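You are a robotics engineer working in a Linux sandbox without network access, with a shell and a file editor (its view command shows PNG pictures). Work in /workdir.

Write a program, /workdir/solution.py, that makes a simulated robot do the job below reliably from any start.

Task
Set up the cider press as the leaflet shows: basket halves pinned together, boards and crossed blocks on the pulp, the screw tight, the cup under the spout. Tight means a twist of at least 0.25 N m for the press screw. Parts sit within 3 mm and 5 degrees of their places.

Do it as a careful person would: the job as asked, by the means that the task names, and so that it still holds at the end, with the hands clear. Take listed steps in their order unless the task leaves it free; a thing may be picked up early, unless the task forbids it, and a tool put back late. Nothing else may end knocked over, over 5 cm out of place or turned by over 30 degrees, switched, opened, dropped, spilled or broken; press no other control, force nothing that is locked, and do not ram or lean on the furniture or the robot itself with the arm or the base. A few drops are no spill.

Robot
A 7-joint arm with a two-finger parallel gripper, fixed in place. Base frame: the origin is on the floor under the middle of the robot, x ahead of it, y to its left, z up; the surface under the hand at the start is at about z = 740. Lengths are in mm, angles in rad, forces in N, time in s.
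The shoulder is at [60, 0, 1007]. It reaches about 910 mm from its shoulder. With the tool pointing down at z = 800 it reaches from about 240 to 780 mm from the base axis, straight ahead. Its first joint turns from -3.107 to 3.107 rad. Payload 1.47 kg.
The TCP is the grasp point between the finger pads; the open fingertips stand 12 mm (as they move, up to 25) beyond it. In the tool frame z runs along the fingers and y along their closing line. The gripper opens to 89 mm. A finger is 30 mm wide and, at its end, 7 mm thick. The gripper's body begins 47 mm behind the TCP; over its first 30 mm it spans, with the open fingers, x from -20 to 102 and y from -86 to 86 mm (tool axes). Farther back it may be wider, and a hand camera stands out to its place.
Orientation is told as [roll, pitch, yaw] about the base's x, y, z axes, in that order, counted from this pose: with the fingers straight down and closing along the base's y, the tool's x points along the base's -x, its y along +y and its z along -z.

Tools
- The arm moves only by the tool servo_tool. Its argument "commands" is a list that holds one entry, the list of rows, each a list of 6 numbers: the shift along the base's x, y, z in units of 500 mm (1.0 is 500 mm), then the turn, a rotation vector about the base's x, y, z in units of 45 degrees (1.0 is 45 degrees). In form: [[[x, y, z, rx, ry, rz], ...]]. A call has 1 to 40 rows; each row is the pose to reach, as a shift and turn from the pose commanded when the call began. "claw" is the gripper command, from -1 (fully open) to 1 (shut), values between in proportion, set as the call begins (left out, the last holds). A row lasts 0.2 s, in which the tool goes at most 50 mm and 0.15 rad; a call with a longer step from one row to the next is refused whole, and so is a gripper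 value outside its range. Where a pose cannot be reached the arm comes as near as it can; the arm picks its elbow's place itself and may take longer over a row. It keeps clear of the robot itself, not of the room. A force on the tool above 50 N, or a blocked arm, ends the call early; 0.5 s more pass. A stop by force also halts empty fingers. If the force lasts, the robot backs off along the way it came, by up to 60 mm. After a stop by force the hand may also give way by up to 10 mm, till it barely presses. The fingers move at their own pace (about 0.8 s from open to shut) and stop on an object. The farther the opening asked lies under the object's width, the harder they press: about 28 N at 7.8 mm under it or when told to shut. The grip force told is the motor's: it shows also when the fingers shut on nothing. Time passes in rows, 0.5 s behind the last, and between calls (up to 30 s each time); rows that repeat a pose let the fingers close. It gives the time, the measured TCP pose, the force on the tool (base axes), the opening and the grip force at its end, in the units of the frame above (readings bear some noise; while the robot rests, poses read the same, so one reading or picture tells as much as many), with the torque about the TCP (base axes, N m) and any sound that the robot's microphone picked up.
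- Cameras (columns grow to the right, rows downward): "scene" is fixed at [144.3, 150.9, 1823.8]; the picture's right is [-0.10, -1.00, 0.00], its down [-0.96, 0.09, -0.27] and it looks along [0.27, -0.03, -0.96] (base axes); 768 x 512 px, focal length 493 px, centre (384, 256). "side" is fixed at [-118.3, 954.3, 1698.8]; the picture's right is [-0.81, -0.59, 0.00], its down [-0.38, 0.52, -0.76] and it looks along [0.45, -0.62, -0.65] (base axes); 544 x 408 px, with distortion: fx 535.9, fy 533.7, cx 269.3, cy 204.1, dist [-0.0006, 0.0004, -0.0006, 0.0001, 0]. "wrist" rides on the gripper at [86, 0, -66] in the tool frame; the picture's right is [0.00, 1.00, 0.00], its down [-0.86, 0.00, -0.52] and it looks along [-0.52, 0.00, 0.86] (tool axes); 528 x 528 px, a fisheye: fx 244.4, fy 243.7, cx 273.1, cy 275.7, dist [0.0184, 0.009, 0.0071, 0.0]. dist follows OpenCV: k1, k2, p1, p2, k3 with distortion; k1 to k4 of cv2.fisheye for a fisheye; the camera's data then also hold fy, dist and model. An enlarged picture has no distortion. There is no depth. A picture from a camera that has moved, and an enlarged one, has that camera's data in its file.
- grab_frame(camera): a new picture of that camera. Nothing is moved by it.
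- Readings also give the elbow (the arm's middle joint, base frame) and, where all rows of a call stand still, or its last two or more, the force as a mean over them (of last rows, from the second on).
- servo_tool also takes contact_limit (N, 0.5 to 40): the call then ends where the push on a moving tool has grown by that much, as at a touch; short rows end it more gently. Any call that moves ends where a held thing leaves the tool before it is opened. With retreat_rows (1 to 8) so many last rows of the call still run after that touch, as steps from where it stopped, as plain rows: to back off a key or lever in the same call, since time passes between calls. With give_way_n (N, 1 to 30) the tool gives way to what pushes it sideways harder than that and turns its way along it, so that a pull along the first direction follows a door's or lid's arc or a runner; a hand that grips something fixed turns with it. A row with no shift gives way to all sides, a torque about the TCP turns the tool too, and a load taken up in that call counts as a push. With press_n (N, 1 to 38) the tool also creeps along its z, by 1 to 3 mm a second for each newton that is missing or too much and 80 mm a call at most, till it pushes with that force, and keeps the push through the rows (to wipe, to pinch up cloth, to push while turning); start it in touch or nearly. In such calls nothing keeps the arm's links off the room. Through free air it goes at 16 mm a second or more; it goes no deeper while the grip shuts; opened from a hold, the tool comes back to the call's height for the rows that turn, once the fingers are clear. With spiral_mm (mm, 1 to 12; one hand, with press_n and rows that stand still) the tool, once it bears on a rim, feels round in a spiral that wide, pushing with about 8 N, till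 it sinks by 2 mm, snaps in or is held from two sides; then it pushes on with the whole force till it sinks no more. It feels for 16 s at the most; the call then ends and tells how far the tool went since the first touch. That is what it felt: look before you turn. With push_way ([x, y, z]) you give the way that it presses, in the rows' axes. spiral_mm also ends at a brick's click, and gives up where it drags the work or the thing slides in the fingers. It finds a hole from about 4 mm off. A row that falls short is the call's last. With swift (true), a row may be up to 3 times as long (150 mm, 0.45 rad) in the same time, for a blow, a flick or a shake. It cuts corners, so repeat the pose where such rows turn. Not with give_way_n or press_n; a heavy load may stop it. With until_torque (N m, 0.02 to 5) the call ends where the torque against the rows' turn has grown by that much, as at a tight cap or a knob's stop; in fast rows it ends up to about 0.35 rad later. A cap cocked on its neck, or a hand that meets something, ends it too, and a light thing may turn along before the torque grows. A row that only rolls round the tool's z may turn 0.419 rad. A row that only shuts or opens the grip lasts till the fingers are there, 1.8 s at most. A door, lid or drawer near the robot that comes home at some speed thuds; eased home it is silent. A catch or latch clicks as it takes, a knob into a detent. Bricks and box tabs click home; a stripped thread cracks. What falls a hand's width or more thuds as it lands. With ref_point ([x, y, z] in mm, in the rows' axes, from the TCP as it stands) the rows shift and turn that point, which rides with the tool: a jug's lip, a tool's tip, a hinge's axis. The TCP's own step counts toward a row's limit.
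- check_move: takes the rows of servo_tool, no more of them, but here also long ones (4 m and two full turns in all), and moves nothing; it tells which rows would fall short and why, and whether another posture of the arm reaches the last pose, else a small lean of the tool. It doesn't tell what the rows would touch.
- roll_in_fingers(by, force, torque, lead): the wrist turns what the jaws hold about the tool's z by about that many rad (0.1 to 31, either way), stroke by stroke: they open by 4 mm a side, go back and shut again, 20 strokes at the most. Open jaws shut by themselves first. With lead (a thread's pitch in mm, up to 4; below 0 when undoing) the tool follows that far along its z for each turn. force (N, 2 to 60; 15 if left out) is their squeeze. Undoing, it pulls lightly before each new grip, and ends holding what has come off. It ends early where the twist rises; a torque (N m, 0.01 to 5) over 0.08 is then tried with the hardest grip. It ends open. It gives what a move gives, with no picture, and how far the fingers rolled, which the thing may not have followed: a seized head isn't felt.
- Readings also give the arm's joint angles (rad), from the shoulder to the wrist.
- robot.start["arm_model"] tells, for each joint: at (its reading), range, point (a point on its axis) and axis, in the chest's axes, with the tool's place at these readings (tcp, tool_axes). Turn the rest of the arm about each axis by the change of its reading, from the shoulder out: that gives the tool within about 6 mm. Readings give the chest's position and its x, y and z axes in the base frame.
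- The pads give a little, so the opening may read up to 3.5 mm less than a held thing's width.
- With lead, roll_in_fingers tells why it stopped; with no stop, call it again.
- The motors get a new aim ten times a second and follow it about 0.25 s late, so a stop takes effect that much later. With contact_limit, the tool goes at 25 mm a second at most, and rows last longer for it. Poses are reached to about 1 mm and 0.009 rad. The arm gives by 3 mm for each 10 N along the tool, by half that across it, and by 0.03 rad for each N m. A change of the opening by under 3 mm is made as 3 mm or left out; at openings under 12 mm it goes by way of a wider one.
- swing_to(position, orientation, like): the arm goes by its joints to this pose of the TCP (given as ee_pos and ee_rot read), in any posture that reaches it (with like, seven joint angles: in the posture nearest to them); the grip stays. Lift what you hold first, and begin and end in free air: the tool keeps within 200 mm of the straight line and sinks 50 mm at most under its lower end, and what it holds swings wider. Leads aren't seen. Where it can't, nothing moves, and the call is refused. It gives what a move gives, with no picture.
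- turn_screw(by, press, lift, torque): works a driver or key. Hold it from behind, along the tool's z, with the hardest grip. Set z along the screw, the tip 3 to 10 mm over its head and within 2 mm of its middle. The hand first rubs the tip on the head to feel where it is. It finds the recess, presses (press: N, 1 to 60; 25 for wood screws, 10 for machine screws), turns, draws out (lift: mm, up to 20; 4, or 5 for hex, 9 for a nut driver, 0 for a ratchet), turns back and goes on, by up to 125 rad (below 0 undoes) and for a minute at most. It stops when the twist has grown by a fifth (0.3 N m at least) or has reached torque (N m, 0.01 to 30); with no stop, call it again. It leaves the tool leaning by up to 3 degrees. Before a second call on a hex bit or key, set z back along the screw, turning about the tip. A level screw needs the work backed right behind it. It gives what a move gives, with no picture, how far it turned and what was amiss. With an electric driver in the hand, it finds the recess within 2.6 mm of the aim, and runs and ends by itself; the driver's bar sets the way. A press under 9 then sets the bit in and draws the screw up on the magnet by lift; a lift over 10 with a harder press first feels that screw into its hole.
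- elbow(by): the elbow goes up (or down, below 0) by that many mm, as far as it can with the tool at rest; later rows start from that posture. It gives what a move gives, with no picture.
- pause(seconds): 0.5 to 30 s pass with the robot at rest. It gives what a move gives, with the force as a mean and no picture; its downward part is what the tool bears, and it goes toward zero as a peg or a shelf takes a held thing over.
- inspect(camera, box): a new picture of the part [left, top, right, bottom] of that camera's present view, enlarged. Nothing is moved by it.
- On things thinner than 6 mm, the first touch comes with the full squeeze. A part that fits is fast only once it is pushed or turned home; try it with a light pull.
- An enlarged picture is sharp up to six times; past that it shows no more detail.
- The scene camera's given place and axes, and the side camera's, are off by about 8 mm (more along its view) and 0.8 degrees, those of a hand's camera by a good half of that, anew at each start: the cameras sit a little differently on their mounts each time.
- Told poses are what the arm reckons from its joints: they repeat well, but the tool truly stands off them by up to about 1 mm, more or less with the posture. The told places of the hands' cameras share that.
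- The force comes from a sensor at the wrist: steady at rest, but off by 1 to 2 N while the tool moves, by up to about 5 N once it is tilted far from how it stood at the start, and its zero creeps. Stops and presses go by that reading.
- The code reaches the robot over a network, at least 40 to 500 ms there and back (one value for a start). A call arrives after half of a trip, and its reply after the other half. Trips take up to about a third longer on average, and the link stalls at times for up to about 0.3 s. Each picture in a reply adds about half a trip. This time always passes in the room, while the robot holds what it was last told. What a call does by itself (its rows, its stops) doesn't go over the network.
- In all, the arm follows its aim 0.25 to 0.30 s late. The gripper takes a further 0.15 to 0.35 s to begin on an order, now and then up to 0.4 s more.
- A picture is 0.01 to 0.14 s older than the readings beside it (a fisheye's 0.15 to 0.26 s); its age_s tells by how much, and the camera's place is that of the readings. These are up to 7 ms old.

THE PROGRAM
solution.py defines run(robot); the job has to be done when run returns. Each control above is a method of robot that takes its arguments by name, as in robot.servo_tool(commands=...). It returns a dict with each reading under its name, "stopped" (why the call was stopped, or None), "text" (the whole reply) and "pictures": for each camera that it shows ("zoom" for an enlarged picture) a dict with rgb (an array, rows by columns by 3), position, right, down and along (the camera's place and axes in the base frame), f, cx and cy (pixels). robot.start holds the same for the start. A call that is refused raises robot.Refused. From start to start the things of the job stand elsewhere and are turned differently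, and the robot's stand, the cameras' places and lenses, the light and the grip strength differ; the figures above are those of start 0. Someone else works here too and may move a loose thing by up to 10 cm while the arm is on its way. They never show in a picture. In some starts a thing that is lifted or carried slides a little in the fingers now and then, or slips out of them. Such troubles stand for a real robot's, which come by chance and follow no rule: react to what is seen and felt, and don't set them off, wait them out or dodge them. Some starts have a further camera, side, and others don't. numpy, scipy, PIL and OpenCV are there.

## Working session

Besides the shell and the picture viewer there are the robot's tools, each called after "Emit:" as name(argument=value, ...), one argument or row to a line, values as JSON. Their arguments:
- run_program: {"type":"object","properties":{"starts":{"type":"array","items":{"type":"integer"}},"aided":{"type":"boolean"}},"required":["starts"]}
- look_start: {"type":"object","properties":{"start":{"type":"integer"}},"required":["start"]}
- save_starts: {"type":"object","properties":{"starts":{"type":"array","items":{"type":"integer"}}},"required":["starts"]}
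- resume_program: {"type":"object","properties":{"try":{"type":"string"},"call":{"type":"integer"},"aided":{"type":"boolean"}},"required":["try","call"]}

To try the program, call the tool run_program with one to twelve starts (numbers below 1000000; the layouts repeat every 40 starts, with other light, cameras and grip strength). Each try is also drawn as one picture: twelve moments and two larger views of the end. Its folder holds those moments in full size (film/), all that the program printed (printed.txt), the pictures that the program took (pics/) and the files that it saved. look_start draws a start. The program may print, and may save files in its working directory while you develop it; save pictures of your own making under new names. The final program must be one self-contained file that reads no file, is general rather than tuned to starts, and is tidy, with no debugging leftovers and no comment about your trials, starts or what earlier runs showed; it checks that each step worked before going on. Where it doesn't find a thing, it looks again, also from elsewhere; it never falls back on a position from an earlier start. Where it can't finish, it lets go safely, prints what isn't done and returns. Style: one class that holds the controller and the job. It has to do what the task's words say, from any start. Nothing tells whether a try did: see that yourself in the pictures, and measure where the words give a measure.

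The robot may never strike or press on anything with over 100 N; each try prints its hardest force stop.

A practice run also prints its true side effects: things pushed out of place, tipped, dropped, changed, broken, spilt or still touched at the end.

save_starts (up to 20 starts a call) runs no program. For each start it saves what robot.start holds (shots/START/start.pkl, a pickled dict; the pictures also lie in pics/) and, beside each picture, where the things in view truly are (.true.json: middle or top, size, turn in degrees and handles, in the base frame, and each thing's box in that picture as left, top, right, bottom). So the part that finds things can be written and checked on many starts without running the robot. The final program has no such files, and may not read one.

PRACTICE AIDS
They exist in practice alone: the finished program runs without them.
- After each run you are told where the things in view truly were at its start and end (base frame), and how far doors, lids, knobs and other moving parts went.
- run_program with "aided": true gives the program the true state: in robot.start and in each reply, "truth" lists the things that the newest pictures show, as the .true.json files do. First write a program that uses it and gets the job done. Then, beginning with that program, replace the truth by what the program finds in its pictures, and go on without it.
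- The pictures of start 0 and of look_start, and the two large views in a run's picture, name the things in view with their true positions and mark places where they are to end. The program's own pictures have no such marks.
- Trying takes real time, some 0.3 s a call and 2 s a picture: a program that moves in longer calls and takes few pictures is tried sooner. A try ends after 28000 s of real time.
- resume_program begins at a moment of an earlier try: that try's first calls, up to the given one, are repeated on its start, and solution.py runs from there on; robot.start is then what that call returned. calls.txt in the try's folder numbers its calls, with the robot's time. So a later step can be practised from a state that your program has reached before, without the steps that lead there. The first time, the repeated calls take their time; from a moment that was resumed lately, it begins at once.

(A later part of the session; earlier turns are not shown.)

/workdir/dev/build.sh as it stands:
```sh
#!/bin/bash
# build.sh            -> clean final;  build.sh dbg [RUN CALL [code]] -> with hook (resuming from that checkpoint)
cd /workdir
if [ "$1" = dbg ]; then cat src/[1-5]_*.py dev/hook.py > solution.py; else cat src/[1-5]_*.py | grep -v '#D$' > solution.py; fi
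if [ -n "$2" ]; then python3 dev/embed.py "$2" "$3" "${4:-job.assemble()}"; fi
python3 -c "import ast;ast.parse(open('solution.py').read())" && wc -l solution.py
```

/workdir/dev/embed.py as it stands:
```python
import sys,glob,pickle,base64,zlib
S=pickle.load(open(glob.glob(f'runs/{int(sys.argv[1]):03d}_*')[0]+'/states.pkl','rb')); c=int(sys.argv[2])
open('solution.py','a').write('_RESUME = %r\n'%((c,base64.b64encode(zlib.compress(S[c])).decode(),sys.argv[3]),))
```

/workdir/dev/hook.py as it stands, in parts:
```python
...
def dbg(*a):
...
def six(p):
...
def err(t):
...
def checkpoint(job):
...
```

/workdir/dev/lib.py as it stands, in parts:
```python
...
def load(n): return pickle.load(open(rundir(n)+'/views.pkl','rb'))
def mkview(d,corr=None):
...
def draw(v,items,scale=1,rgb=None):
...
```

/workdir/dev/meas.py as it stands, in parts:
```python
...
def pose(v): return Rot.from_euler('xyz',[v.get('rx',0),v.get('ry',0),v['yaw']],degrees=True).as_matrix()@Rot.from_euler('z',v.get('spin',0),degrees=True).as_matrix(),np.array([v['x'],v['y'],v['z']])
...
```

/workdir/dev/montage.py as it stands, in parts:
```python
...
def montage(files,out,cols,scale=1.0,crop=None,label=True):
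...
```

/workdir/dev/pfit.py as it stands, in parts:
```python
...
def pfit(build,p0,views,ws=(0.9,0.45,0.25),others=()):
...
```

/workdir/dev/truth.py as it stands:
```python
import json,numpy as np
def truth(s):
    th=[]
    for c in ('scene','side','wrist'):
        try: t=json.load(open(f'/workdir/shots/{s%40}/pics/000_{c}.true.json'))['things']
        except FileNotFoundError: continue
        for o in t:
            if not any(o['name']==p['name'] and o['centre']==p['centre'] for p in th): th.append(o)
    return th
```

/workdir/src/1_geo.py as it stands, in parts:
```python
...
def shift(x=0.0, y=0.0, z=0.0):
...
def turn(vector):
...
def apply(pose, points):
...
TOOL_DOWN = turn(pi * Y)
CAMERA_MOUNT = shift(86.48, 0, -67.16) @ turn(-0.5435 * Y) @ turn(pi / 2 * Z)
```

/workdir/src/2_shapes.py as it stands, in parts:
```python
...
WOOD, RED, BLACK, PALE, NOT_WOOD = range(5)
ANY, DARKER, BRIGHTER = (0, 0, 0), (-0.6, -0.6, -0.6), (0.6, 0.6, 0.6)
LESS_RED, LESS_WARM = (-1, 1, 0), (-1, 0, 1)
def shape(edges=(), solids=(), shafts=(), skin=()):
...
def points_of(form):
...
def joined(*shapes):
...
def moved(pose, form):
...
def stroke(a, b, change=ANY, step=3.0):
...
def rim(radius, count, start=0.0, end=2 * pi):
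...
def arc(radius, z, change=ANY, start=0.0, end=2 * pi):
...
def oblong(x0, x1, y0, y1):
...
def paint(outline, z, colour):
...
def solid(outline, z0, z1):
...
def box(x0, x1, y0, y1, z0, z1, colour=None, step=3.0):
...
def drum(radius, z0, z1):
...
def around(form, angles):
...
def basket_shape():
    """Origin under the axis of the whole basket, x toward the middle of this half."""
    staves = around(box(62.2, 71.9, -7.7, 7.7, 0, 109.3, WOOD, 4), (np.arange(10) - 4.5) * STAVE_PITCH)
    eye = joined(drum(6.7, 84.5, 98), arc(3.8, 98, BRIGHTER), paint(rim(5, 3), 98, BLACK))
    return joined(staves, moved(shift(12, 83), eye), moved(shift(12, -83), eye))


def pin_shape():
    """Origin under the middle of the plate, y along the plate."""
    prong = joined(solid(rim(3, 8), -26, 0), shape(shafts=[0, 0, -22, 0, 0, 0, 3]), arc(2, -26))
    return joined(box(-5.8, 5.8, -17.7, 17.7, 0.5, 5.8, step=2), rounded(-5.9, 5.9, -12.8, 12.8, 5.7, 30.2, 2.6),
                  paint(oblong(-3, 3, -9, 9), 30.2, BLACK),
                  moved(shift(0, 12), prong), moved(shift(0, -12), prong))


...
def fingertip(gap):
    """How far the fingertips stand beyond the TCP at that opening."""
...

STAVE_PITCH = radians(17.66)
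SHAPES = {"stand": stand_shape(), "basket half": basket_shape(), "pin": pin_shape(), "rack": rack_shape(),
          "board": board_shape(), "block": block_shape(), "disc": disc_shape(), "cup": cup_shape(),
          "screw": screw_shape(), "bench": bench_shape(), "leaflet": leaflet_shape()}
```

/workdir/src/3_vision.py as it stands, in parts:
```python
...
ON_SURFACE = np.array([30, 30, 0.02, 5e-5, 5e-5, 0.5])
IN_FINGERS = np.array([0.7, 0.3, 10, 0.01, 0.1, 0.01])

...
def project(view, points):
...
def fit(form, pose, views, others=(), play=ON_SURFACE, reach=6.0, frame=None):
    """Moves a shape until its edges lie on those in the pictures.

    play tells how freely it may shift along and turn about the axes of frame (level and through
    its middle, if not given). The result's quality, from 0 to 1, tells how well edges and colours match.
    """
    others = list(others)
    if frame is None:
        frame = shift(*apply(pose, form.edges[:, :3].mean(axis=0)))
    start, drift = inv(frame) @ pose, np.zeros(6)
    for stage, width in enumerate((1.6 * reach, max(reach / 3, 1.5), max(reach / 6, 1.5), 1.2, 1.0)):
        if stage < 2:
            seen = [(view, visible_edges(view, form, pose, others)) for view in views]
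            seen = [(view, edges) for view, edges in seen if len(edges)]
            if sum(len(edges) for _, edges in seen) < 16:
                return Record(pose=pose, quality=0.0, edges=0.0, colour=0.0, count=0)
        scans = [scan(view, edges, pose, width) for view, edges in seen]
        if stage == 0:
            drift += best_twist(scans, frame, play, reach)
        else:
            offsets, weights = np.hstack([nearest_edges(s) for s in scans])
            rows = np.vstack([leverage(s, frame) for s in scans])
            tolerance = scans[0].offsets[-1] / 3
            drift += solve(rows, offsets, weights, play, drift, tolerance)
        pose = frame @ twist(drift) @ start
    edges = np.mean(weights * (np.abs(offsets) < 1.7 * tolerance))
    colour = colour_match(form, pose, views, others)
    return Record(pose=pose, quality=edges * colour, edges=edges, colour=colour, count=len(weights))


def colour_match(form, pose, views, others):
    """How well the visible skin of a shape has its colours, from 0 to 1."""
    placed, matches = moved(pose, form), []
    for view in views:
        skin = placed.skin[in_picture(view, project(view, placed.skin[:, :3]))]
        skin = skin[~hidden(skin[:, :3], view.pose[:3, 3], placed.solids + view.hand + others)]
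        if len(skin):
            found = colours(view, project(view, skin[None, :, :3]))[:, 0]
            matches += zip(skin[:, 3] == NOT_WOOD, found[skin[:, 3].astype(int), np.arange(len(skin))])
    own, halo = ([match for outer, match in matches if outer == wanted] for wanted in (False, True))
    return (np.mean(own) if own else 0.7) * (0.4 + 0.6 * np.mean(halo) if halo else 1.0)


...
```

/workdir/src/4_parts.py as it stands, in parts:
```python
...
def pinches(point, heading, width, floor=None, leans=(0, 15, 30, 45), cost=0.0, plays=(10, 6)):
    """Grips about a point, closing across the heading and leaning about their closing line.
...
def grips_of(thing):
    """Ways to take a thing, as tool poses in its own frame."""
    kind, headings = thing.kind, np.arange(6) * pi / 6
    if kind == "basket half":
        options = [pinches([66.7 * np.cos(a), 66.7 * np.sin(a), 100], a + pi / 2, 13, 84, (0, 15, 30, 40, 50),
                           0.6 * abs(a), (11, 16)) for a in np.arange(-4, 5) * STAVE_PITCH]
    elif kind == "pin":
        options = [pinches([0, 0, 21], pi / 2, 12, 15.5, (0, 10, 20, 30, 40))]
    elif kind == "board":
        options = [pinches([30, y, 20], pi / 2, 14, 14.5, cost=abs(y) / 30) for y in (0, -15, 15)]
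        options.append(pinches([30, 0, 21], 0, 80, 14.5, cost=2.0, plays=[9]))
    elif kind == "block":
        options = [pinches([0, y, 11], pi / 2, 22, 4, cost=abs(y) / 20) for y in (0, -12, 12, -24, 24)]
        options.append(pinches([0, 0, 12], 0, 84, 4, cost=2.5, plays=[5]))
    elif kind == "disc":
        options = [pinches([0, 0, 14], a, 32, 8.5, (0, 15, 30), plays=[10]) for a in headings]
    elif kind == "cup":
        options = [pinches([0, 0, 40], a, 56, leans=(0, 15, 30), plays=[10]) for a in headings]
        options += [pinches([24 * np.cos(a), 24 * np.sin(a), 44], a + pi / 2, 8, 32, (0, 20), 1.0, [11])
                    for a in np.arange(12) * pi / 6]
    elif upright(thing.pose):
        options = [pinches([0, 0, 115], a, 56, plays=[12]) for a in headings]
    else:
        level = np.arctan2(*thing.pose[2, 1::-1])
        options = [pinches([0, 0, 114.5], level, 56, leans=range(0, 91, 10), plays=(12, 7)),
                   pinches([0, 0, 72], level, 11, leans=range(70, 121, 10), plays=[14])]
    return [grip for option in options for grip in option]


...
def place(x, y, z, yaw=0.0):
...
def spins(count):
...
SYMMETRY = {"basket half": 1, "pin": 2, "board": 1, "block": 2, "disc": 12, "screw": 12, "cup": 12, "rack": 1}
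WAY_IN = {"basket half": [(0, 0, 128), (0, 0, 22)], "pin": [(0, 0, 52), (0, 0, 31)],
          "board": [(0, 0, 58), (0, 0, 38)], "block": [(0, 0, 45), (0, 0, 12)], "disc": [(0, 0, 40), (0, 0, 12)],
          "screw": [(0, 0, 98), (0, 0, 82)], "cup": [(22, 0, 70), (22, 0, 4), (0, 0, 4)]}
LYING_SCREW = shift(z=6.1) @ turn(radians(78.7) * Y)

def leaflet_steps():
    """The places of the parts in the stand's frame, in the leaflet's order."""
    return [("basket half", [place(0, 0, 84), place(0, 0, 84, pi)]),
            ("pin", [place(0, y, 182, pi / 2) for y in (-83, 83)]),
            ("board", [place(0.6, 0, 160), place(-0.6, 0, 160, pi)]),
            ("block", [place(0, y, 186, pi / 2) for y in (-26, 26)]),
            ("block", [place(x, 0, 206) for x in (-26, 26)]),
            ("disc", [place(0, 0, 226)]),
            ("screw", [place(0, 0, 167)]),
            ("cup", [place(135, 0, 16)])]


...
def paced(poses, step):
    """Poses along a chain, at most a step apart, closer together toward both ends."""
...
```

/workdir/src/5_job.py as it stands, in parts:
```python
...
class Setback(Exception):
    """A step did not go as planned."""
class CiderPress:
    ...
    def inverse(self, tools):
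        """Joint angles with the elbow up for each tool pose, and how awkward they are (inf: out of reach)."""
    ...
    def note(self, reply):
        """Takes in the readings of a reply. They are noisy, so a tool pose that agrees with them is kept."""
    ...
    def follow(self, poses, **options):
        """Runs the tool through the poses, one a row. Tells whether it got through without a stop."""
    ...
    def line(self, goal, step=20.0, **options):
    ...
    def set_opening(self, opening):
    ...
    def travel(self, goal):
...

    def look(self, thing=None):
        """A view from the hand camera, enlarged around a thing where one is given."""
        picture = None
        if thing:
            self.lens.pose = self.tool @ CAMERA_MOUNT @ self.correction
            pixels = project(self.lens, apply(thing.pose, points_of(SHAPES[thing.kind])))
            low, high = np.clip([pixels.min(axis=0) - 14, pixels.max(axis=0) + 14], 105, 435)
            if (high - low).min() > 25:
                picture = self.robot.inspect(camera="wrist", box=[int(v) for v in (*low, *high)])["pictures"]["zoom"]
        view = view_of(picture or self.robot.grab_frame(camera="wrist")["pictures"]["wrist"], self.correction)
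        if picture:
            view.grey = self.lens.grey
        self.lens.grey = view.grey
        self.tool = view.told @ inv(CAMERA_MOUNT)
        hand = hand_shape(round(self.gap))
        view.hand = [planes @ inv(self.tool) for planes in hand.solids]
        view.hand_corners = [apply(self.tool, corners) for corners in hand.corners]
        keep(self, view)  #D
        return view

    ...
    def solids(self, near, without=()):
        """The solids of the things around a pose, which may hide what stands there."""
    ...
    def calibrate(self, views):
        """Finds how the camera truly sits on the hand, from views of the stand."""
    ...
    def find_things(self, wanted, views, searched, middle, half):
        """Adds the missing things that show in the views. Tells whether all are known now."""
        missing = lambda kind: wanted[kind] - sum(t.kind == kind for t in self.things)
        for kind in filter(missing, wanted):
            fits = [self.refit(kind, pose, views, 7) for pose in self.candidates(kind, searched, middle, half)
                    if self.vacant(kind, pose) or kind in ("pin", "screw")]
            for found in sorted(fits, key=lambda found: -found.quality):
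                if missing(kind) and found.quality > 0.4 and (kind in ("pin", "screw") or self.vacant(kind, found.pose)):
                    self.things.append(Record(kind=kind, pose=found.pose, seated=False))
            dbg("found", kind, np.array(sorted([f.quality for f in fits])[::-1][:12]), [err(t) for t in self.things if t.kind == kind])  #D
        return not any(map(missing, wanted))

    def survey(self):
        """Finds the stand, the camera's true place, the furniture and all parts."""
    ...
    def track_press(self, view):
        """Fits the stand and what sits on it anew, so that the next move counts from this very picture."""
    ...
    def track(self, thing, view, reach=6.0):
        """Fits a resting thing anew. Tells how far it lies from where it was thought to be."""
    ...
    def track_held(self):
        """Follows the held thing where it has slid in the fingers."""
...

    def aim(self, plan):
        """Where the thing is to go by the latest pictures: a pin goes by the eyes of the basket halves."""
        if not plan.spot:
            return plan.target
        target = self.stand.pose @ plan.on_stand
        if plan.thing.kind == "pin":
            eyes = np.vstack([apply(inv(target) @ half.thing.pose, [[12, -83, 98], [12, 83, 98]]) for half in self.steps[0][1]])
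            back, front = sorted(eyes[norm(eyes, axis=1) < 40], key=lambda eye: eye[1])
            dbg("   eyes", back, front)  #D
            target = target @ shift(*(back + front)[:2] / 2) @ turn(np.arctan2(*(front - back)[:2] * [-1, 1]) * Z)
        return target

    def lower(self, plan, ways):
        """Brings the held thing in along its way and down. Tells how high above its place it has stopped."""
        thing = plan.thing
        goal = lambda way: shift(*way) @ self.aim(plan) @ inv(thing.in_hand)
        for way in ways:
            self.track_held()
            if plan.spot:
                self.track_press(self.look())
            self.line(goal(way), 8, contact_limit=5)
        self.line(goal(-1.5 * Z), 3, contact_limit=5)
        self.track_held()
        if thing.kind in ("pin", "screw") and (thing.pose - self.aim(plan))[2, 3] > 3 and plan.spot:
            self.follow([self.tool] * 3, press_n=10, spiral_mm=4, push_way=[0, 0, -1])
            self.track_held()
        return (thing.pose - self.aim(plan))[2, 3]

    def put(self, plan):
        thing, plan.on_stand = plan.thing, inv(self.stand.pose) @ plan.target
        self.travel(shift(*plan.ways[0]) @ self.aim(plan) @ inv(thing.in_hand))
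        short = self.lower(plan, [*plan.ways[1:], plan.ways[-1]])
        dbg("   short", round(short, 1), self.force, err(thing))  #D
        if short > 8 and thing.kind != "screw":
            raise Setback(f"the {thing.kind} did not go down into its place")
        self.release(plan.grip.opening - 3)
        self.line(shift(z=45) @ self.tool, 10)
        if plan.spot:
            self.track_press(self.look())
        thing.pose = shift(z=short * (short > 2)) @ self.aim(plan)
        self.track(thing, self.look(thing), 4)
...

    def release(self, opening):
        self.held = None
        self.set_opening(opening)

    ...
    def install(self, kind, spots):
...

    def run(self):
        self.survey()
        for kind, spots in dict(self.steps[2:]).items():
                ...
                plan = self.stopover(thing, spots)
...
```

View /tmp/m1.png

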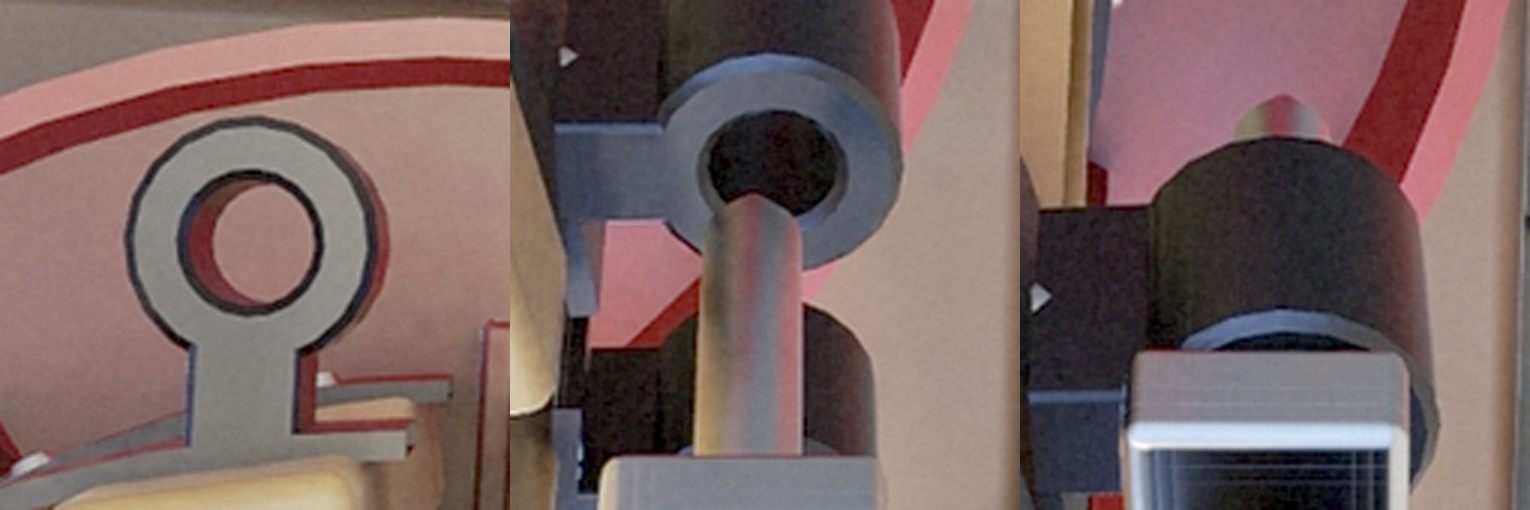

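```bash
cd /workdir && cat > /tmp/a.py <<'EOF3'
import sys; sys.path.insert(0,'/workdir/dev'); from pfit import *
import lib
D=load(12); print([(d['call'],d['picture'].get('model')) for d in D[:9]])
V=[mkview(d,np.eye(4)) for d in D[1:6]]
st=pickle.load(open('/workdir/shots/0/start.pkl','rb')); job=CiderPress(Record(start=st)); job.stand=Record(kind='stand',pose=D[1]['things'][0][1],seated=True)
def stand(p):
    base = oblong(p.x0, p.x1, -p.y1, p.y1)
    fin = joined(stroke([0.9, 12, p.zf], [0.9, 34, p.zf], DARKER), stroke([-0.9, 34, p.zf], [-0.9, 12, p.zf], DARKER))
    return joined(shape(solids=SHAPES['stand'].solids,skin=SHAPES['stand'].skin),
        *[stroke([*a, p.zb], [*b, p.zb], LESS_WARM, 12) for a, b in zip(base, np.roll(base, -1, axis=0))],
        moved(shift(p.cx), joined(arc(p.c0, p.zc, DARKER), arc(p.c1, p.zc, BRIGHTER))),
        arc(p.r0, p.z0, LESS_RED, 0.2, 2 * pi - 0.2), arc(p.r1, p.z1, BRIGHTER, 0.2, 2 * pi - 0.2),
        stroke([104, -p.sy, p.sz], [122, -p.sy, p.sz]), stroke([104, p.sy, p.sz], [122, p.sy, p.sz]),
        arc(p.n0, p.zn, DARKER), arc(p.n1, p.zn, BRIGHTER), around(fin, (0, pi)))
p0=dict(x0=-109,x1=169,y1=109,zb=15,cx=135,c0=32,c1=29.7,zc=17,r0=102,z0=96.5,r1=98.6,z1=96.5,sy=12,sz=91,n0=10.5,n1=7.1,zn=169,zf=169)
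job.calibrate(V)
for it in range(3):
    p0=pfit(lambda p:(stand(p),job.stand.pose),p0,V,(0.6,0.4)[:2-(it>0)]).__dict__
    SHAPES['stand']=stand(Record(**p0)); job.calibrate(V); print(six(job.stand.pose))
montage([draw(v,[(SHAPES['stand'],job.stand.pose,(0,255,0))]) for v in V[:3]],'/tmp/m1.png',3)
EOF3
time python3 /tmp/a.py
```

```text
[(2, 'fisheye'), (3, None), (7, None), (9, None), (11, None), (13, None), (15, 'fisheye'), (19, 'fisheye'), (24, 'fisheye')]
calibration [ 2.9   0.12 -6.42] [0.53 4.53 0.99] [0.98 0.88 0.91 0.87 0.96] [0.22 0.34 0.25 0.52 0.3 ]
0.6 -0.396 {'x0': -109.0, 'x1': 169.0, 'y1': 109.0, 'zb': 14.58, 'cx': 135.0, 'c0': 32.0, 'c1': 29.7, 'zc': 17.0, 'r0': 102.53, 'z0': 94.89, 'r1': 98.6, 'z1': 96.92, 'sy': 11.16, 'sz': 90.58, 'n0': 10.5, 'n1': 7.24, 'zn': 168.79, 'zf': 169.42}
0.4 -0.395 {'x0': -109.0, 'x1': 169.0, 'y1': 109.0, 'zb': 14.58, 'cx': 134.84, 'c0': 31.86, 'c1': 29.89, 'zc': 17.07, 'r0': 102.53, 'z0': 95.12, 'r1': 98.67, 'z1': 97.13, 'sy': 11.16, 'sz': 90.58, 'n0': 10.59, 'n1': 7.1, 'zn': 168.6, 'zf': 169.28}
calibration [ 2.85 -0.02 -6.84] [ 0.1   4.66 -0.32] [0.98 0.92 0.87 0.9  0.99] [0.71 0.71 0.68 0.9  0.7 ]
[469.7 104.8 740.0 | 0.0 0.0 179.7]
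0.6 -0.394 {'x0': -109.0, 'x1': 169.0, 'y1': 109.0, 'zb': 14.58, 'cx': 134.98, 'c0': 32.07, 'c1': 29.75, 'zc': 17.07, 'r0': 102.67, 'z0': 95.02, 'r1': 98.78, 'z1': 97.13, 'sy': 11.16, 'sz': 90.58, 'n0': 10.59, 'n1': 7.17, 'zn': 168.78, 'zf': 169.42}
calibration [ 2.85  0.08 -7.16] [0.36 4.7  0.1 ] [1.   0.91 0.89 0.9  0.99] [0.71 0.71 0.67 0.89 0.7 ]
[469.7 104.9 740.0 | 0.0 0.0 179.7]
0.6 -0.384 {'x0': -109.0, 'x1': 169.0, 'y1': 109.0, 'zb': 14.58, 'cx': 135.19, 'c0': 32.07, 'c1': 29.85, 'zc': 16.82, 'r0': 102.67, 'z0': 95.05, 'r1': 98.92, 'z1': 96.78, 'sy': 11.16, 'sz': 90.58, 'n0': 10.59, 'n1': 7.17, 'zn': 168.81, 'zf': 169.45}
calibration [ 2.9  -0.02 -7.43] [0.18 4.54 0.43] [0.99 0.92 0.88 0.91 0.99] [0.71 0.71 0.68 0.91 0.69]
[469.7 104.9 740.0 | 0.0 0.0 179.6]
real	0m8.385s
user	0m9.068s
sys	0m0.180s
```

View /tmp/m1.png

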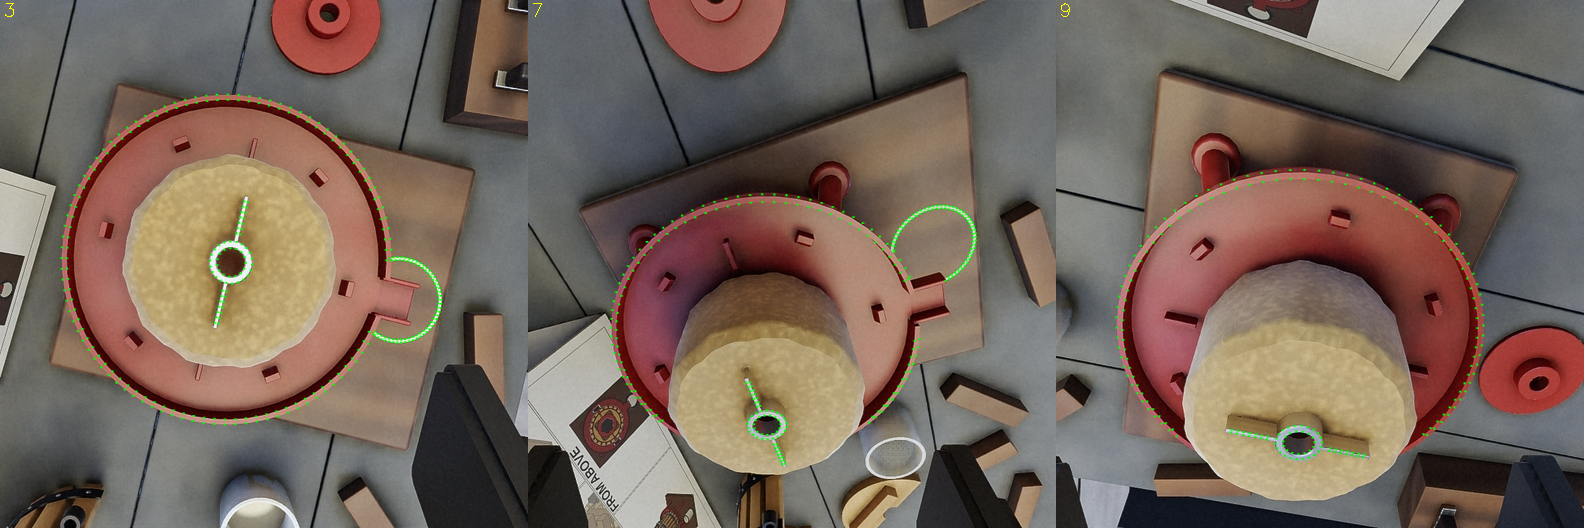

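```bash
cd /workdir
python3 - <<'EOF1'
s=open('src/2_shapes.py').read()
s=s.replace("prong = joined(solid(rim(3, 8), -26, 0), shape(shafts=[0, 0, -22, 0, 0, 0, 3]), arc(2, -26))",
 "prong = joined(solid(rim(2.5, 8), -25, 0), shape(shafts=[0, 0, -23, 0, 0, 0, 2.5]))")
s=s.replace("box(62.2, 71.9, -7.7, 7.7, 0, 109.3, WOOD, 4)","box(62.3, 71.8, -7.5, 7.5, 0, 109.6, WOOD, 4)")
s=s.replace("eye = joined(drum(6.7, 84.5, 98), arc(3.8, 98, BRIGHTER), paint(rim(5, 3), 98, BLACK))",
 "eye = joined(drum(6.6, 85, 97.8), arc(3.6, 97.8, BRIGHTER), paint(rim(5, 3), 98, BLACK))")
s=s.replace("return joined(staves, moved(shift(12, 83), eye), moved(shift(12, -83), eye))","return joined(staves, *[moved(shift(x, y), eye) for x, y, _ in EYES])")
s=s.replace("STAVE_PITCH = radians(17.66)","STAVE_PITCH = radians(17.66)\nEYES = [(12.1, -83, 98), (12.1, 83, 98)]")
open('src/2_shapes.py','w').write(s)

s=open('src/5_job.py').read()
s=s.replace('''    def look(self, thing=None):
        """A view from the hand camera, enlarged around a thing where one is given."""
        picture = None
        if thing:
            self.lens.pose = self.tool @ CAMERA_MOUNT @ self.correction
            pixels = project(self.lens, apply(thing.pose, points_of(SHAPES[thing.kind])))
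''','''    def look(self, *things):
        """A view from the hand camera, enlarged around the things where some are given."""
        picture = None
        if things:
            self.lens.pose = self.tool @ CAMERA_MOUNT @ self.correction
            pixels = project(self.lens, np.vstack([apply(t.pose, points_of(SHAPES[t.kind])) for t in things]))
''')
a=s.index("    def aim(self, plan):"); b=s.index("    def release(self")
s=s[:a]+'''    def aim(self, plan):
        """Where the thing is to go, by the latest pictures."""
        return self.stand.pose @ plan.on_stand if plan.spot else plan.target

    def carry(self, poses, step, limit):
        """Takes the held thing through these poses, as far as it gets without a touch."""
        tools = [self.tool, *[pose @ inv(self.held.in_hand) for pose in poses]]
        return self.follow(paced(tools, step) + tools[-1:], contact_limit=limit)

    def lower(self, plan, attempt):
        """Brings the held thing in along its way and down onto its place."""
        aside = SEARCH[attempt] @ self.stand.pose[:3, :3].T
        for way in plan.ways[attempt > 0:]:
            self.carry([shift(*way + aside) @ self.aim(plan)], 8, 5)
            self.track_held()
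            if plan.spot:
                self.track_press(self.look())
        self.carry([shift(*way + aside) @ self.aim(plan) for way in (plan.ways[-1], -1.5 * Z)], 3, 5)

    def insert_pin(self, plan, attempt):
        """Leans the pin, so that the prong under the camera goes in first and draws its eye to the right distance."""
        target = self.aim(plan)
        near = np.sign((self.tool @ CAMERA_MOUNT - plan.thing.pose)[:3, 3] @ plan.thing.pose[:3, 1])
        self.carry([shift(z=34) @ plan.thing.pose @ shift(z=target[2, 3] - plan.thing.pose[2, 3] + 6 * (attempt == 0)),
                    target @ shift(0, -26 * near, 40)], 8, 5)
        self.track_held()
        view = self.look(*[Record(kind="pin", pose=target @ shift(x, y, -8)) for x, y in oblong(-16, 16, -16, 16)])
        eyes = []
        for half in (spot.thing for spot in self.steps[0][1]):
            eye = min(EYES, key=lambda eye: norm(apply(half.pose, eye) - target[:3, 3]))
            found = fit(SHAPES[half.kind], half.pose, [view], self.solids(half.pose, [half]), AT_JOINT, 3,
                        shift(*apply(half.pose, eye)))
            dbg("   half", round(found.edges, 2), round(found.colour, 2), found.count, apply(found.pose, eye) - apply(half.pose, eye))  #D
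            if found.quality > 0.3:
                half.pose = found.pose
            eyes.append(apply(inv(target) @ half.pose, eye))
        back, front = sorted(eyes, key=lambda eye: eye[1])
        target = target @ shift(*(back + front)[:2] / 2) @ turn(np.arctan2(*(front - back)[:2] * [-1, 1]) * Z)
        plan.on_stand, half_span = inv(self.stand.pose) @ target, norm(front - back) / 2
        dbg("   eyes", back, front)  #D
        target = target @ shift(y=1.2 * (0, 1, -1, 2, -2)[attempt])

        def prong(side, height, lean):
            return target @ shift(0, side * half_span, height) @ turn(-near * lean * X) @ shift(0, -side * 12, 24)

        if self.carry([prong(near, 12, PIN_LEAN), prong(near, 6, PIN_LEAN)], 8, 4) and \\
                self.carry([prong(near, -2, PIN_LEAN), prong(-near, 24 * np.sin(PIN_LEAN) - 2, PIN_LEAN),
                            prong(-near, -2, 0), prong(-near, -5, 0)], 1.5, 4):
            self.carry([prong(-near, -25.5, 0) @ shift(y=near * np.clip(half_span - 12, -0.5, 0.5))], 3, 6)

    def put(self, plan):
        thing, plan.on_stand = plan.thing, inv(self.stand.pose) @ plan.target
        self.travel(shift(*plan.ways[0]) @ plan.target @ inv(thing.in_hand))
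        for attempt in range(5):
            (self.insert_pin if plan.spot and thing.kind == "pin" else self.lower)(plan, attempt)
            self.track_held()
            short = (thing.pose - self.aim(plan))[2, 3]
            dbg("   short", round(short, 1), self.force, err(thing))  #D
            if short < 3 or thing.kind != "pin" and short < 8:
                break
        else:
            raise Setback(f"the {thing.kind} did not go down into its place")
        self.release(plan.grip.opening - 3)
        self.line(shift(z=45) @ self.tool, 10)
        if plan.spot:
            self.track_press(self.look())
        thing.pose = shift(z=short * (short > 2)) @ self.aim(plan)
        self.track(thing, self.look(thing), 4)
        if plan.spot:
            thing.seated, plan.spot.thing = True, thing
        dbg("   seated", six(inv(self.aim(plan)) @ thing.pose), err(thing))  #D

'''+s[b:]
open('src/5_job.py','w').write(s)
s=open('src/3_vision.py').read()
s=s.replace("IN_FINGERS =","AT_JOINT = np.array([5, 5, 0.02, 5e-5, 5e-5, 0.003])\nIN_FINGERS =")
open('src/3_vision.py','w').write(s)
s=open('src/4_parts.py').read()
s=s.replace('"pin": [(0, 0, 52), (0, 0, 31)]','"pin": [(0, 0, 52)]')
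s=s.replace("LYING_SCREW =","SEARCH = np.array([(0, 0, 0), (0, 0, 0), (1.5, 0, 0), (-0.8, 1.3, 0), (-0.8, -1.3, 0)])\nPIN_LEAN = radians(14)\nLYING_SCREW =")
open('src/4_parts.py','w').write(s)
EOF1
dev/build.sh dbg 12 65
```

```text
1363 solution.py
```

Emit:
resume_program(
  try="012_start0",
  call=65,
  aided=true,
)

```text
start 0: the program ran to its end; ended at 337 s after 74 calls; force stops 0; side effects: none; picture: runs/016_start0/film.png
truly, at the start (base frame, mm): press stand middle [441.0, 106.0, 824.0], turned -90.0 degrees; basket half middle [553.0, 370.0, 795.0], turned -90.0 degrees; pressing board middle [441.0, 405.0, 753.0], turned -133.0 degrees; basket half middle [679.0, -233.0, 795.0], turned -64.0 degrees; pressing board middle [516.0, -227.0, 753.0], turned 152.0 degrees; pressing block middle [259.0, 143.0, 750.0], turned -165.0 degrees; pressing block middle [305.0, 283.0, 750.0], turned -133.0 degrees; pressing block middle [321.0, 364.0, 750.0], turned -67.0 degrees; pressing block middle [274.0, 458.0, 750.0], turned -12.0 degrees; thrust disc middle [436.0, -90.0, 749.0], turned -27.0 degrees; locking pin middle [296.0, -62.0, 782.0], turned -86.0 degrees; locking pin middle [300.0, -117.0, 782.0], turned -86.0 degrees; juice cup middle [403.0, 288.0, 766.0], turned -169.0 degrees; press screw middle [315.0, -277.0, 758.0], turned 84.0 degrees; pin rack middle [301.0, -127.0, 760.0], turned -86.0 degrees
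truly, at the end (base frame, mm): press stand middle [441.0, 106.0, 824.0], turned -90.0 degrees; basket half middle [509.0, 105.0, 879.0], turned -90.0 degrees; pressing board middle [501.0, 105.0, 912.0], turned -91.0 degrees; basket half middle [433.0, 107.0, 879.0], turned 90.0 degrees; pressing board middle [516.0, -227.0, 753.0], turned 152.0 degrees; pressing block middle [259.0, 143.0, 750.0], turned -165.0 degrees; pressing block middle [305.0, 283.0, 750.0], turned -133.0 degrees; pressing block middle [321.0, 364.0, 750.0], turned -67.0 degrees; pressing block middle [274.0, 458.0, 750.0], turned -12.0 degrees; thrust disc middle [436.0, -90.0, 749.0], turned -27.0 degrees; locking pin middle [471.0, 23.0, 924.0], turned -94.0 degrees; locking pin middle [472.0, 189.0, 924.0], turned -94.0 degrees; juice cup middle [403.0, 288.0, 766.0], turned -169.0 degrees; press screw middle [315.0, -277.0, 758.0], turned 84.0 degrees; leaflet middle [715.0, 287.0, 873.0], turned -93.0 degrees; pin rack middle [301.0, -127.0, 760.0], turned -86.0 degrees
EXC Setback('the board is not where it was')
```

```bash
cd /workdir && cut -c1-170 runs/016_*/dbg.txt | grep -v '^  *File\|\^\^\| track \| press '
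```

```text
 65 CHECKPOINT
 65 plan pin  [1.2  1.2  1.23 1.23]
 65    grip pin [0.0 3.8 42.6 | -7.9 -7.9 -89.8] 22 1.23 to [0.0 83.0 182.0 | 0.0 0.0 90.0]
 74    gap 12.0 [-0.4  0.   0.4]
 75    bias [0.7 0.0 0.2 | 0.1 -1.8 0.0] E(-1.5 -0.6 0.0) z40.0 
 80    held 0.96 1.0 137 [-0.5 -0.1 0.3 | -0.1 1.1 0.1] 12.0 T(-0.2 -0.7 -0.2) M(0.3 -0.0 0.2) tilt 0/1
 81    half 0.87 0.86 142 [-1.11  0.74  0.  ]
 81    half 0.85 0.81 139 [-0.24 -0.18  0.  ]
 81    eyes [ -1.01 -11.9   -0.  ] [ 0.18 12.02 -0.  ]
 86    held 0.86 1.0 137 [-0.4 -0.1 0.0 | -0.1 0.6 0.1] 12.0 T(-0.2 -0.4 0.2) M(0.4 -0.0 0.2) tilt 1/1
 86    short -0.1 [-0.9 -0.1  2.9] E(-1.0 -0.9 -0.1) z181.9
 90    seated [0.5 0.9 0.0 | -0.0 -0.0 -0.3] E(-0.7 -0.9 -0.0) z182.0
 90 CHECKPOINT
 90 plan pin  [1.2]
 90    grip pin [0.0 3.8 42.6 | -7.9 -7.9 -89.8] 22 1.2 to [0.0 -83.0 182.0 | 0.0 0.0 90.0]
 98    gap 12.0 [-0.2  0.   0.5]
 99    bias [0.7 0.1 0.2 | 0.1 -1.9 -0.1] E(-1.9 -0.1 0.0) z40.0 
106    held 0.92 1.0 116 [-0.6 -0.0 0.3 | -0.1 1.3 0.1] 12.0 T(-0.2 -0.5 -0.1) M(0.3 0.0 0.2) tilt 0/1
107    half 0.88 0.97 130 [ 0.07 -0.35  0.  ]
107    half 0.85 0.92 132 [ 0.16 -0.33  0.  ]
107    eyes [ -0.66 -12.39  -0.  ] [ 0.51 11.24 -0.  ]
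112    held 0.92 0.97 118 [-0.0 -0.0 0.1 | 0.1 -0.2 -0.1] 12.0 T(0.3 -1.1 0.1) M(0.1 -0.1 0.3) tilt 1/0
112    short -0.1 [-0.9 -0.1  3. ] E(-2.1 -0.9 -0.1) z181.9
116    seated [0.5 0.6 -0.0 | 0.0 -0.0 0.1] E(-1.1 -1.0 -0.0) z182.0
116 CHECKPOINT
116 plan board  [1.58 1.58 1.58 1.58]
116    grip board [30.0 0.0 39.4 | -0.0 -0.0 -90.0] 24 1.58 to [-0.6 0.0 160.0 | 0.0 0.0 180.0]
124    gap 14.1 [-0.4  0.1  0.4]
125    bias [-0.0 0.0 -0.2 | 0.1 0.4 0.1] E(-0.7 -1.1 -0.0) z-0.0 
129    held 0.95 0.58 164 [-0.1 -0.0 0.2 | -0.0 -0.0 -0.1] 14.1 T(0.1 0.7 -0.6) M(-0.1 0.0 0.2) tilt 0/0
132    held 0.95 0.46 164 [-0.0 -0.0 -0.1 | -0.1 0.0 -0.0] 14.1 T(-0.2 0.1 -0.1) M(-0.1 0.1 0.1) tilt 0/0
135    held 0.73 0.49 165 [-0.2 -0.1 0.0 | -0.0 0.1 0.1] 14.1 T(-0.9 0.3 0.0) M(-0.2 -0.1 0.1) tilt 0/0
135    short -1.0 [-0.3  0.3 -0.2] E(-0.1 -0.6 -0.1) z158.9
139 Traceback (most recent call last):
    exec(_RESUME[2])
    self.install(kind, spots)
    self.carry_out(self.choose(kind, free))
    self.put(plan)
    self.track(thing, self.look(thing), 4)
    raise Setback(f"the {thing.kind} is not where it was")
<run_path>.Setback: the board is not where it was

139 END time 336.1 real 120 cpu 4
```

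```bash
cd /workdir && python3 - <<'EOF1'
s=open('src/3_vision.py').read()
s=s.replace("return Record(pose=pose, quality=0.0, edges=0.0, colour=0.0, count=0)","return Record(pose=pose, quality=0.0, edges=0.0, colour=0.0, alone=0.0, count=0)")
s=s.replace('''    colour = colour_match(form, pose, views, others)
    return Record(pose=pose, quality=edges * colour, edges=edges, colour=colour, count=len(weights))''','''    colour, alone = colour_match(form, pose, views, others)
    return Record(pose=pose, quality=edges * colour, edges=edges, colour=colour, alone=alone, count=len(weights))''')
s=s.replace('"""How well the visible skin of a shape has its colours, from 0 to 1."""','"""How well a shape has its colours, and how free of wood it is round about, each from 0 to 1."""')
s=s.replace("return (np.mean(own) if own else 0.7) * (0.4 + 0.6 * np.mean(halo) if halo else 1.0)","return np.mean(own) if own else 0.7, np.mean(halo) if halo else 1.0")
open('src/3_vision.py','w').write(s)
s=open('src/5_job.py').read()
s=s.replace('''            for found in sorted(fits, key=lambda found: -found.quality):''','''            for found in fits:
                found.quality *= 0.4 + 0.6 * found.alone
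            for found in sorted(fits, key=lambda found: -found.quality):''')
s=s.replace("for way in (plan.ways[-1], -1.5 * Z)], 3, 5)","for way in (plan.ways[-1], -5 * Z)], 3, 4)")
s=s.replace("thing.pose = shift(z=short * (short > 2)) @ self.aim(plan)","thing.pose = shift(z=short) @ self.aim(plan)")
open('src/5_job.py','w').write(s)
s=open('src/4_parts.py').read()
s=s.replace("place(0.6, 0, 160), place(-0.6, 0, 160, pi)","place(0.6, 0, 159), place(-0.6, 0, 159, pi)").replace("186, pi / 2","185, pi / 2").replace("0, 206)","0, 205)").replace("0, 0, 226","0, 0, 225")
open('src/4_parts.py','w').write(s)
EOF1
dev/build.sh dbg 16 116; cat runs/016_start0/calls.txt | sed -n '1,3p;$p'
```

```text
1365 solution.py
1 7.0 s servo_tool
2 7.1 s grab_frame
3 8.4 s inspect
139 336.7 s inspect
```

Emit:
resume_program(
  try="016_start0",
  call=116,
  aided=true,
)

```text
start 0: the program ran to its end; ended at 381 s after 62 calls; force stops 0; side effects: press moon1 is still touched; picture: runs/017_start0/film.png
truly, at the start (base frame, mm): press stand middle [441.0, 106.0, 824.0], turned -90.0 degrees; basket half middle [553.0, 370.0, 795.0], turned -90.0 degrees; pressing board middle [441.0, 405.0, 753.0], turned -133.0 degrees; basket half middle [679.0, -233.0, 795.0], turned -64.0 degrees; pressing board middle [516.0, -227.0, 753.0], turned 152.0 degrees; pressing block middle [259.0, 143.0, 750.0], turned -165.0 degrees; pressing block middle [305.0, 283.0, 750.0], turned -133.0 degrees; pressing block middle [321.0, 364.0, 750.0], turned -67.0 degrees; pressing block middle [274.0, 458.0, 750.0], turned -12.0 degrees; thrust disc middle [436.0, -90.0, 749.0], turned -27.0 degrees; locking pin middle [296.0, -62.0, 782.0], turned -86.0 degrees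; locking pin middle [300.0, -117.0, 782.0], turned -86.0 degrees; juice cup middle [403.0, 288.0, 766.0], turned -169.0 degrees; press screw middle [315.0, -277.0, 758.0], turned 84.0 degrees; pin rack middle [301.0, -127.0, 760.0], turned -86.0 degrees
truly, at the end (base frame, mm): press stand middle [441.0, 106.0, 824.0], turned -90.0 degrees; basket half middle [510.0, 105.0, 879.0], turned -92.0 degrees; pressing board middle [503.0, 105.0, 912.0], turned -92.0 degrees; basket half middle [429.0, 107.0, 882.0], turned 93.0 degrees; pressing board middle [441.0, 108.0, 943.0], turned 90.0 degrees; pressing block middle [259.0, 143.0, 750.0], turned -165.0 degrees; pressing block middle [305.0, 283.0, 750.0], turned -133.0 degrees; pressing block middle [321.0, 364.0, 750.0], turned -67.0 degrees; pressing block middle [274.0, 458.0, 750.0], turned -12.0 degrees; thrust disc middle [436.0, -90.0, 749.0], turned -27.0 degrees; locking pin middle [469.0, 24.0, 932.0], turned -98.0 degrees; locking pin middle [577.0, 276.0, 746.0], turned -80.0 degrees; juice cup middle [403.0, 288.0, 766.0], turned -169.0 degrees; press screw middle [315.0, -277.0, 758.0], turned 84.0 degrees; pin rack middle [301.0, -127.0, 760.0], turned -86.0 degrees; leaflet middle [716.0, 287.0, 873.0], turned -93.0 degrees
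EXC Setback('the board did not go down into its place')
```

```bash
cd /workdir && cut -c1-170 runs/017_*/dbg.txt | grep -v '^  *File\|\^\^\| track \| press \| gap \| plan '
```

```text
116 CHECKPOINT
116    grip board [30.0 0.0 39.4 | -0.0 -0.0 -90.0] 24 1.6 to [-0.6 0.0 159.0 | 0.0 0.0 180.0]
117    stop None of 4 [6.0 10.4 -37.4 | 0.2 -12.9 0.3] [0.  0.1 0.4]
125    bias [0.1 0.0 -0.4 | 0.0 0.3 0.1] E(0.1 -0.8 -0.0) z-0.0 
129    held 0.95 1.0 162 [-0.1 0.0 0.3 | 0.0 -0.1 -0.2] 14.1 T(0.1 0.7 -0.0) M(-0.2 0.0 0.3) tilt 0/0
132    held 0.96 1.0 163 [0.0 0.0 0.0 | -0.0 -0.0 -0.1] 14.1 T(0.5 1.5 0.4) M(-0.2 0.1 0.3) tilt 0/0
134    stop stopped in row 18: the force on the tool changed b of 23 [0.4 0.4 -8.7 | -0.1 0.2 -0.1] [-0.1  0.3  0.6]
135    held 0.75 1.0 164 [-0.2 -0.1 3.8 | 0.0 -0.0 0.1] 14.1 T(0.3 1.6 4.1) M(-0.4 -0.0 4.0) tilt 0/0
135    short 0.1 [-0.1  0.3  0.6] E(-1.0 -1.1 0.1) z159.1
139    seated [0.6 -0.3 0.1 | 0.0 -0.0 0.2] E(-0.1 -0.1 0.1) z159.1
139 CHECKPOINT
139    grip board [30.0 0.0 39.4 | -0.0 -0.0 -90.0] 24 1.77 to [0.6 0.0 159.0 | 0.0 0.0 0.0]
148    bias [0.0 -0.0 -0.5 | -0.0 0.4 0.1] E(-1.0 -0.8 0.0) z0.0 
152    held 0.95 1.0 164 [-0.0 -0.0 6.0 | -0.1 -0.0 -0.2] 14.1 T(-1.4 1.2 6.1) M(-0.0 0.0 6.0) tilt 0/0
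155    held 0.9 1.0 165 [-0.3 -0.0 -0.3 | 0.6 0.9 -0.2] 14.1 T(-1.3 0.4 6.5) M(0.2 -0.3 5.7) tilt 3/1
157    stop stopped in row 15: the force on the tool changed b of 26 [-0.6 -0.7 -23.8 | -0.3 0.0 0.2] [-1.   1.   1.7]
158    held 0.48 1.0 171 [-2.2 0.2 0.5 | -0.2 9.0 0.4] 14.1 T(1.8 0.4 2.3) M(3.0 -0.0 5.7) tilt 21/9
158    short 18.5 [-1.   1.   1.7] E(-0.8 -0.6 -3.4) z177.5
160    held 0.52 1.0 170 [-0.0 0.1 -1.0 | -0.1 0.6 0.2] 14.1 T(1.6 0.8 2.3) M(3.2 0.2 4.7) tilt 11/0
162    stop stopped in row 9: the force on the tool changed by of 23 [-7.2 -0.2 -33.6 | 0.2 0.1 -0.1] [-0.3  0.4 -0.2]
163    held 0.52 1.0 170 [0.4 0.1 0.1 | -0.1 -0.4 0.0] 14.1 T(2.1 1.1 2.6) M(3.5 0.3 4.8) tilt 11/0
163    short 28.6 [-0.3  0.4 -0.2] E(-0.4 -0.4 -2.3) z187.6
165    held 0.55 1.0 170 [-0.2 -0.0 -0.9 | -0.1 1.0 0.1] 14.1 T(2.1 0.8 1.7) M(3.8 0.3 3.8) tilt 11/1
167    stop stopped in row 10: the force on the tool changed b of 24 [-7.1 -0.5 -33.9 | 0.3 0.4 0.2] [-0.6  0.5  0.1]
168    held 0.57 1.0 169 [1.1 0.0 0.4 | -0.1 -1.9 0.1] 14.1 T(2.5 0.2 2.5) M(3.9 0.4 4.4) tilt 11/1
168    short 29.1 [-0.6  0.5  0.1] E(-1.3 -0.5 -2.0) z188.1
170    held 0.55 1.0 169 [-0.9 -0.1 -1.2 | 0.0 2.2 -0.1] 14.1 T(2.4 0.7 1.9) M(4.3 0.3 3.0) tilt 12/2
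172    stop stopped in row 11: the force on the tool changed b of 25 [-7.5 -0.6 -34.8 | 0.2 0.5 -0.1] [-0.9  0.9  0.7]
173    held 0.58 1.0 170 [0.9 0.0 0.7 | 0.1 -1.8 -0.1] 14.1 T(2.0 0.3 1.9) M(4.2 0.3 3.8) tilt 11/1
173    short 29.9 [-0.9  0.9  0.7] E(-1.2 -1.3 -2.2) z188.9
175    held 0.51 1.0 170 [-0.6 -0.0 -1.0 | 0.1 1.4 -0.0] 14.1 T(2.3 0.7 1.7) M(4.4 0.2 2.7) tilt 12/1
177    stop stopped in row 10: the force on the tool changed b of 24 [-6.5 -0.4 -34.2 | 0.1 0.7 -0.2] [-0.5  0.8  0.8]
178    held 0.49 0.96 169 [1.0 0.1 0.0 | -0.0 -2.8 -0.1] 14.1 T(1.8 0.7 1.8) M(3.9 0.3 2.8) tilt 12/2
178    short 29.7 [-0.5  0.8  0.8] E(-0.8 -1.4 -1.3) z188.7
178 Traceback (most recent call last):
    exec(_RESUME[2])
    self.install(kind, spots)
    self.carry_out(self.choose(kind, free))
    self.put(plan)
    raise Setback(f"the {thing.kind} did not go down into its place")
<run_path>.Setback: the board did not go down into its place

178 END time 380.6 real 167 cpu 4
```

```bash
cd /workdir
python3 - <<'EOF1'
s=open('src/5_job.py').read()
s=s.replace('''    def run(self):
        self.survey()''','''    def tighten(self, screw):
        """Turns the screw down by its knob until it is tight."""
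        checkpoint(self)  #D
        opening = 68
        grips = [self.stand.pose @ shift(z=inv(self.stand.pose)[2] @ screw.pose[:, 3] + 106 + fingertip(56)) @ spin @ TOOL_DOWN
                 for spin in spins(24)]
        joints, strain = self.inverse(grips)
        grip = grips[np.argmin(strain + np.abs(joints[:, 6]))]
        self.set_opening(opening)
        self.travel(shift(z=40) @ grip)
        self.track(screw, self.look(screw), 5)
        dbg("   screw", six(inv(self.stand.pose) @ screw.pose))  #D
        self.line(grip, 8, contact_limit=5)
        for _ in range(4):
            reply = self.note(self.robot.roll_in_fingers(by=31, force=20, torque=0.5, lead=3))
            dbg({k: v for k, v in reply.items() if k not in ('text', 'truth', 'pictures')}, reply['text'][-400:])  #D
            self.opening = self.gap
            self.look(screw)
            if reply["stopped"]:
                break
        self.line(shift(z=45) @ self.tool, 10)

    def run(self):
        self.survey()''')
s=s.replace('''            self.install(kind, spots)
''','''            self.install(kind, spots)
            if kind == "screw":
                self.tighten(spots[0].thing)
''')
s=s.replace('''if short < 3 or thing.kind != "pin" and short < 8:''','''if short < 3 or thing.kind == "screw" and short < 8:''')
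open('src/5_job.py','w').write(s)
s=open('src/4_parts.py').read()
s=s.replace("pinches([30, y, 20], pi / 2, 14, 14.5,","pinches([30, y, 20], pi / 2, 14, 13.7,").replace("32, 8.5, (0","32, 7.5, (0").replace("pi / 2, 22, 4, cost","pi / 2, 22, 2.5, cost")
open('src/4_parts.py','w').write(s)
EOF1
dev/build.sh dbg
```

```text
1388 solution.py
```

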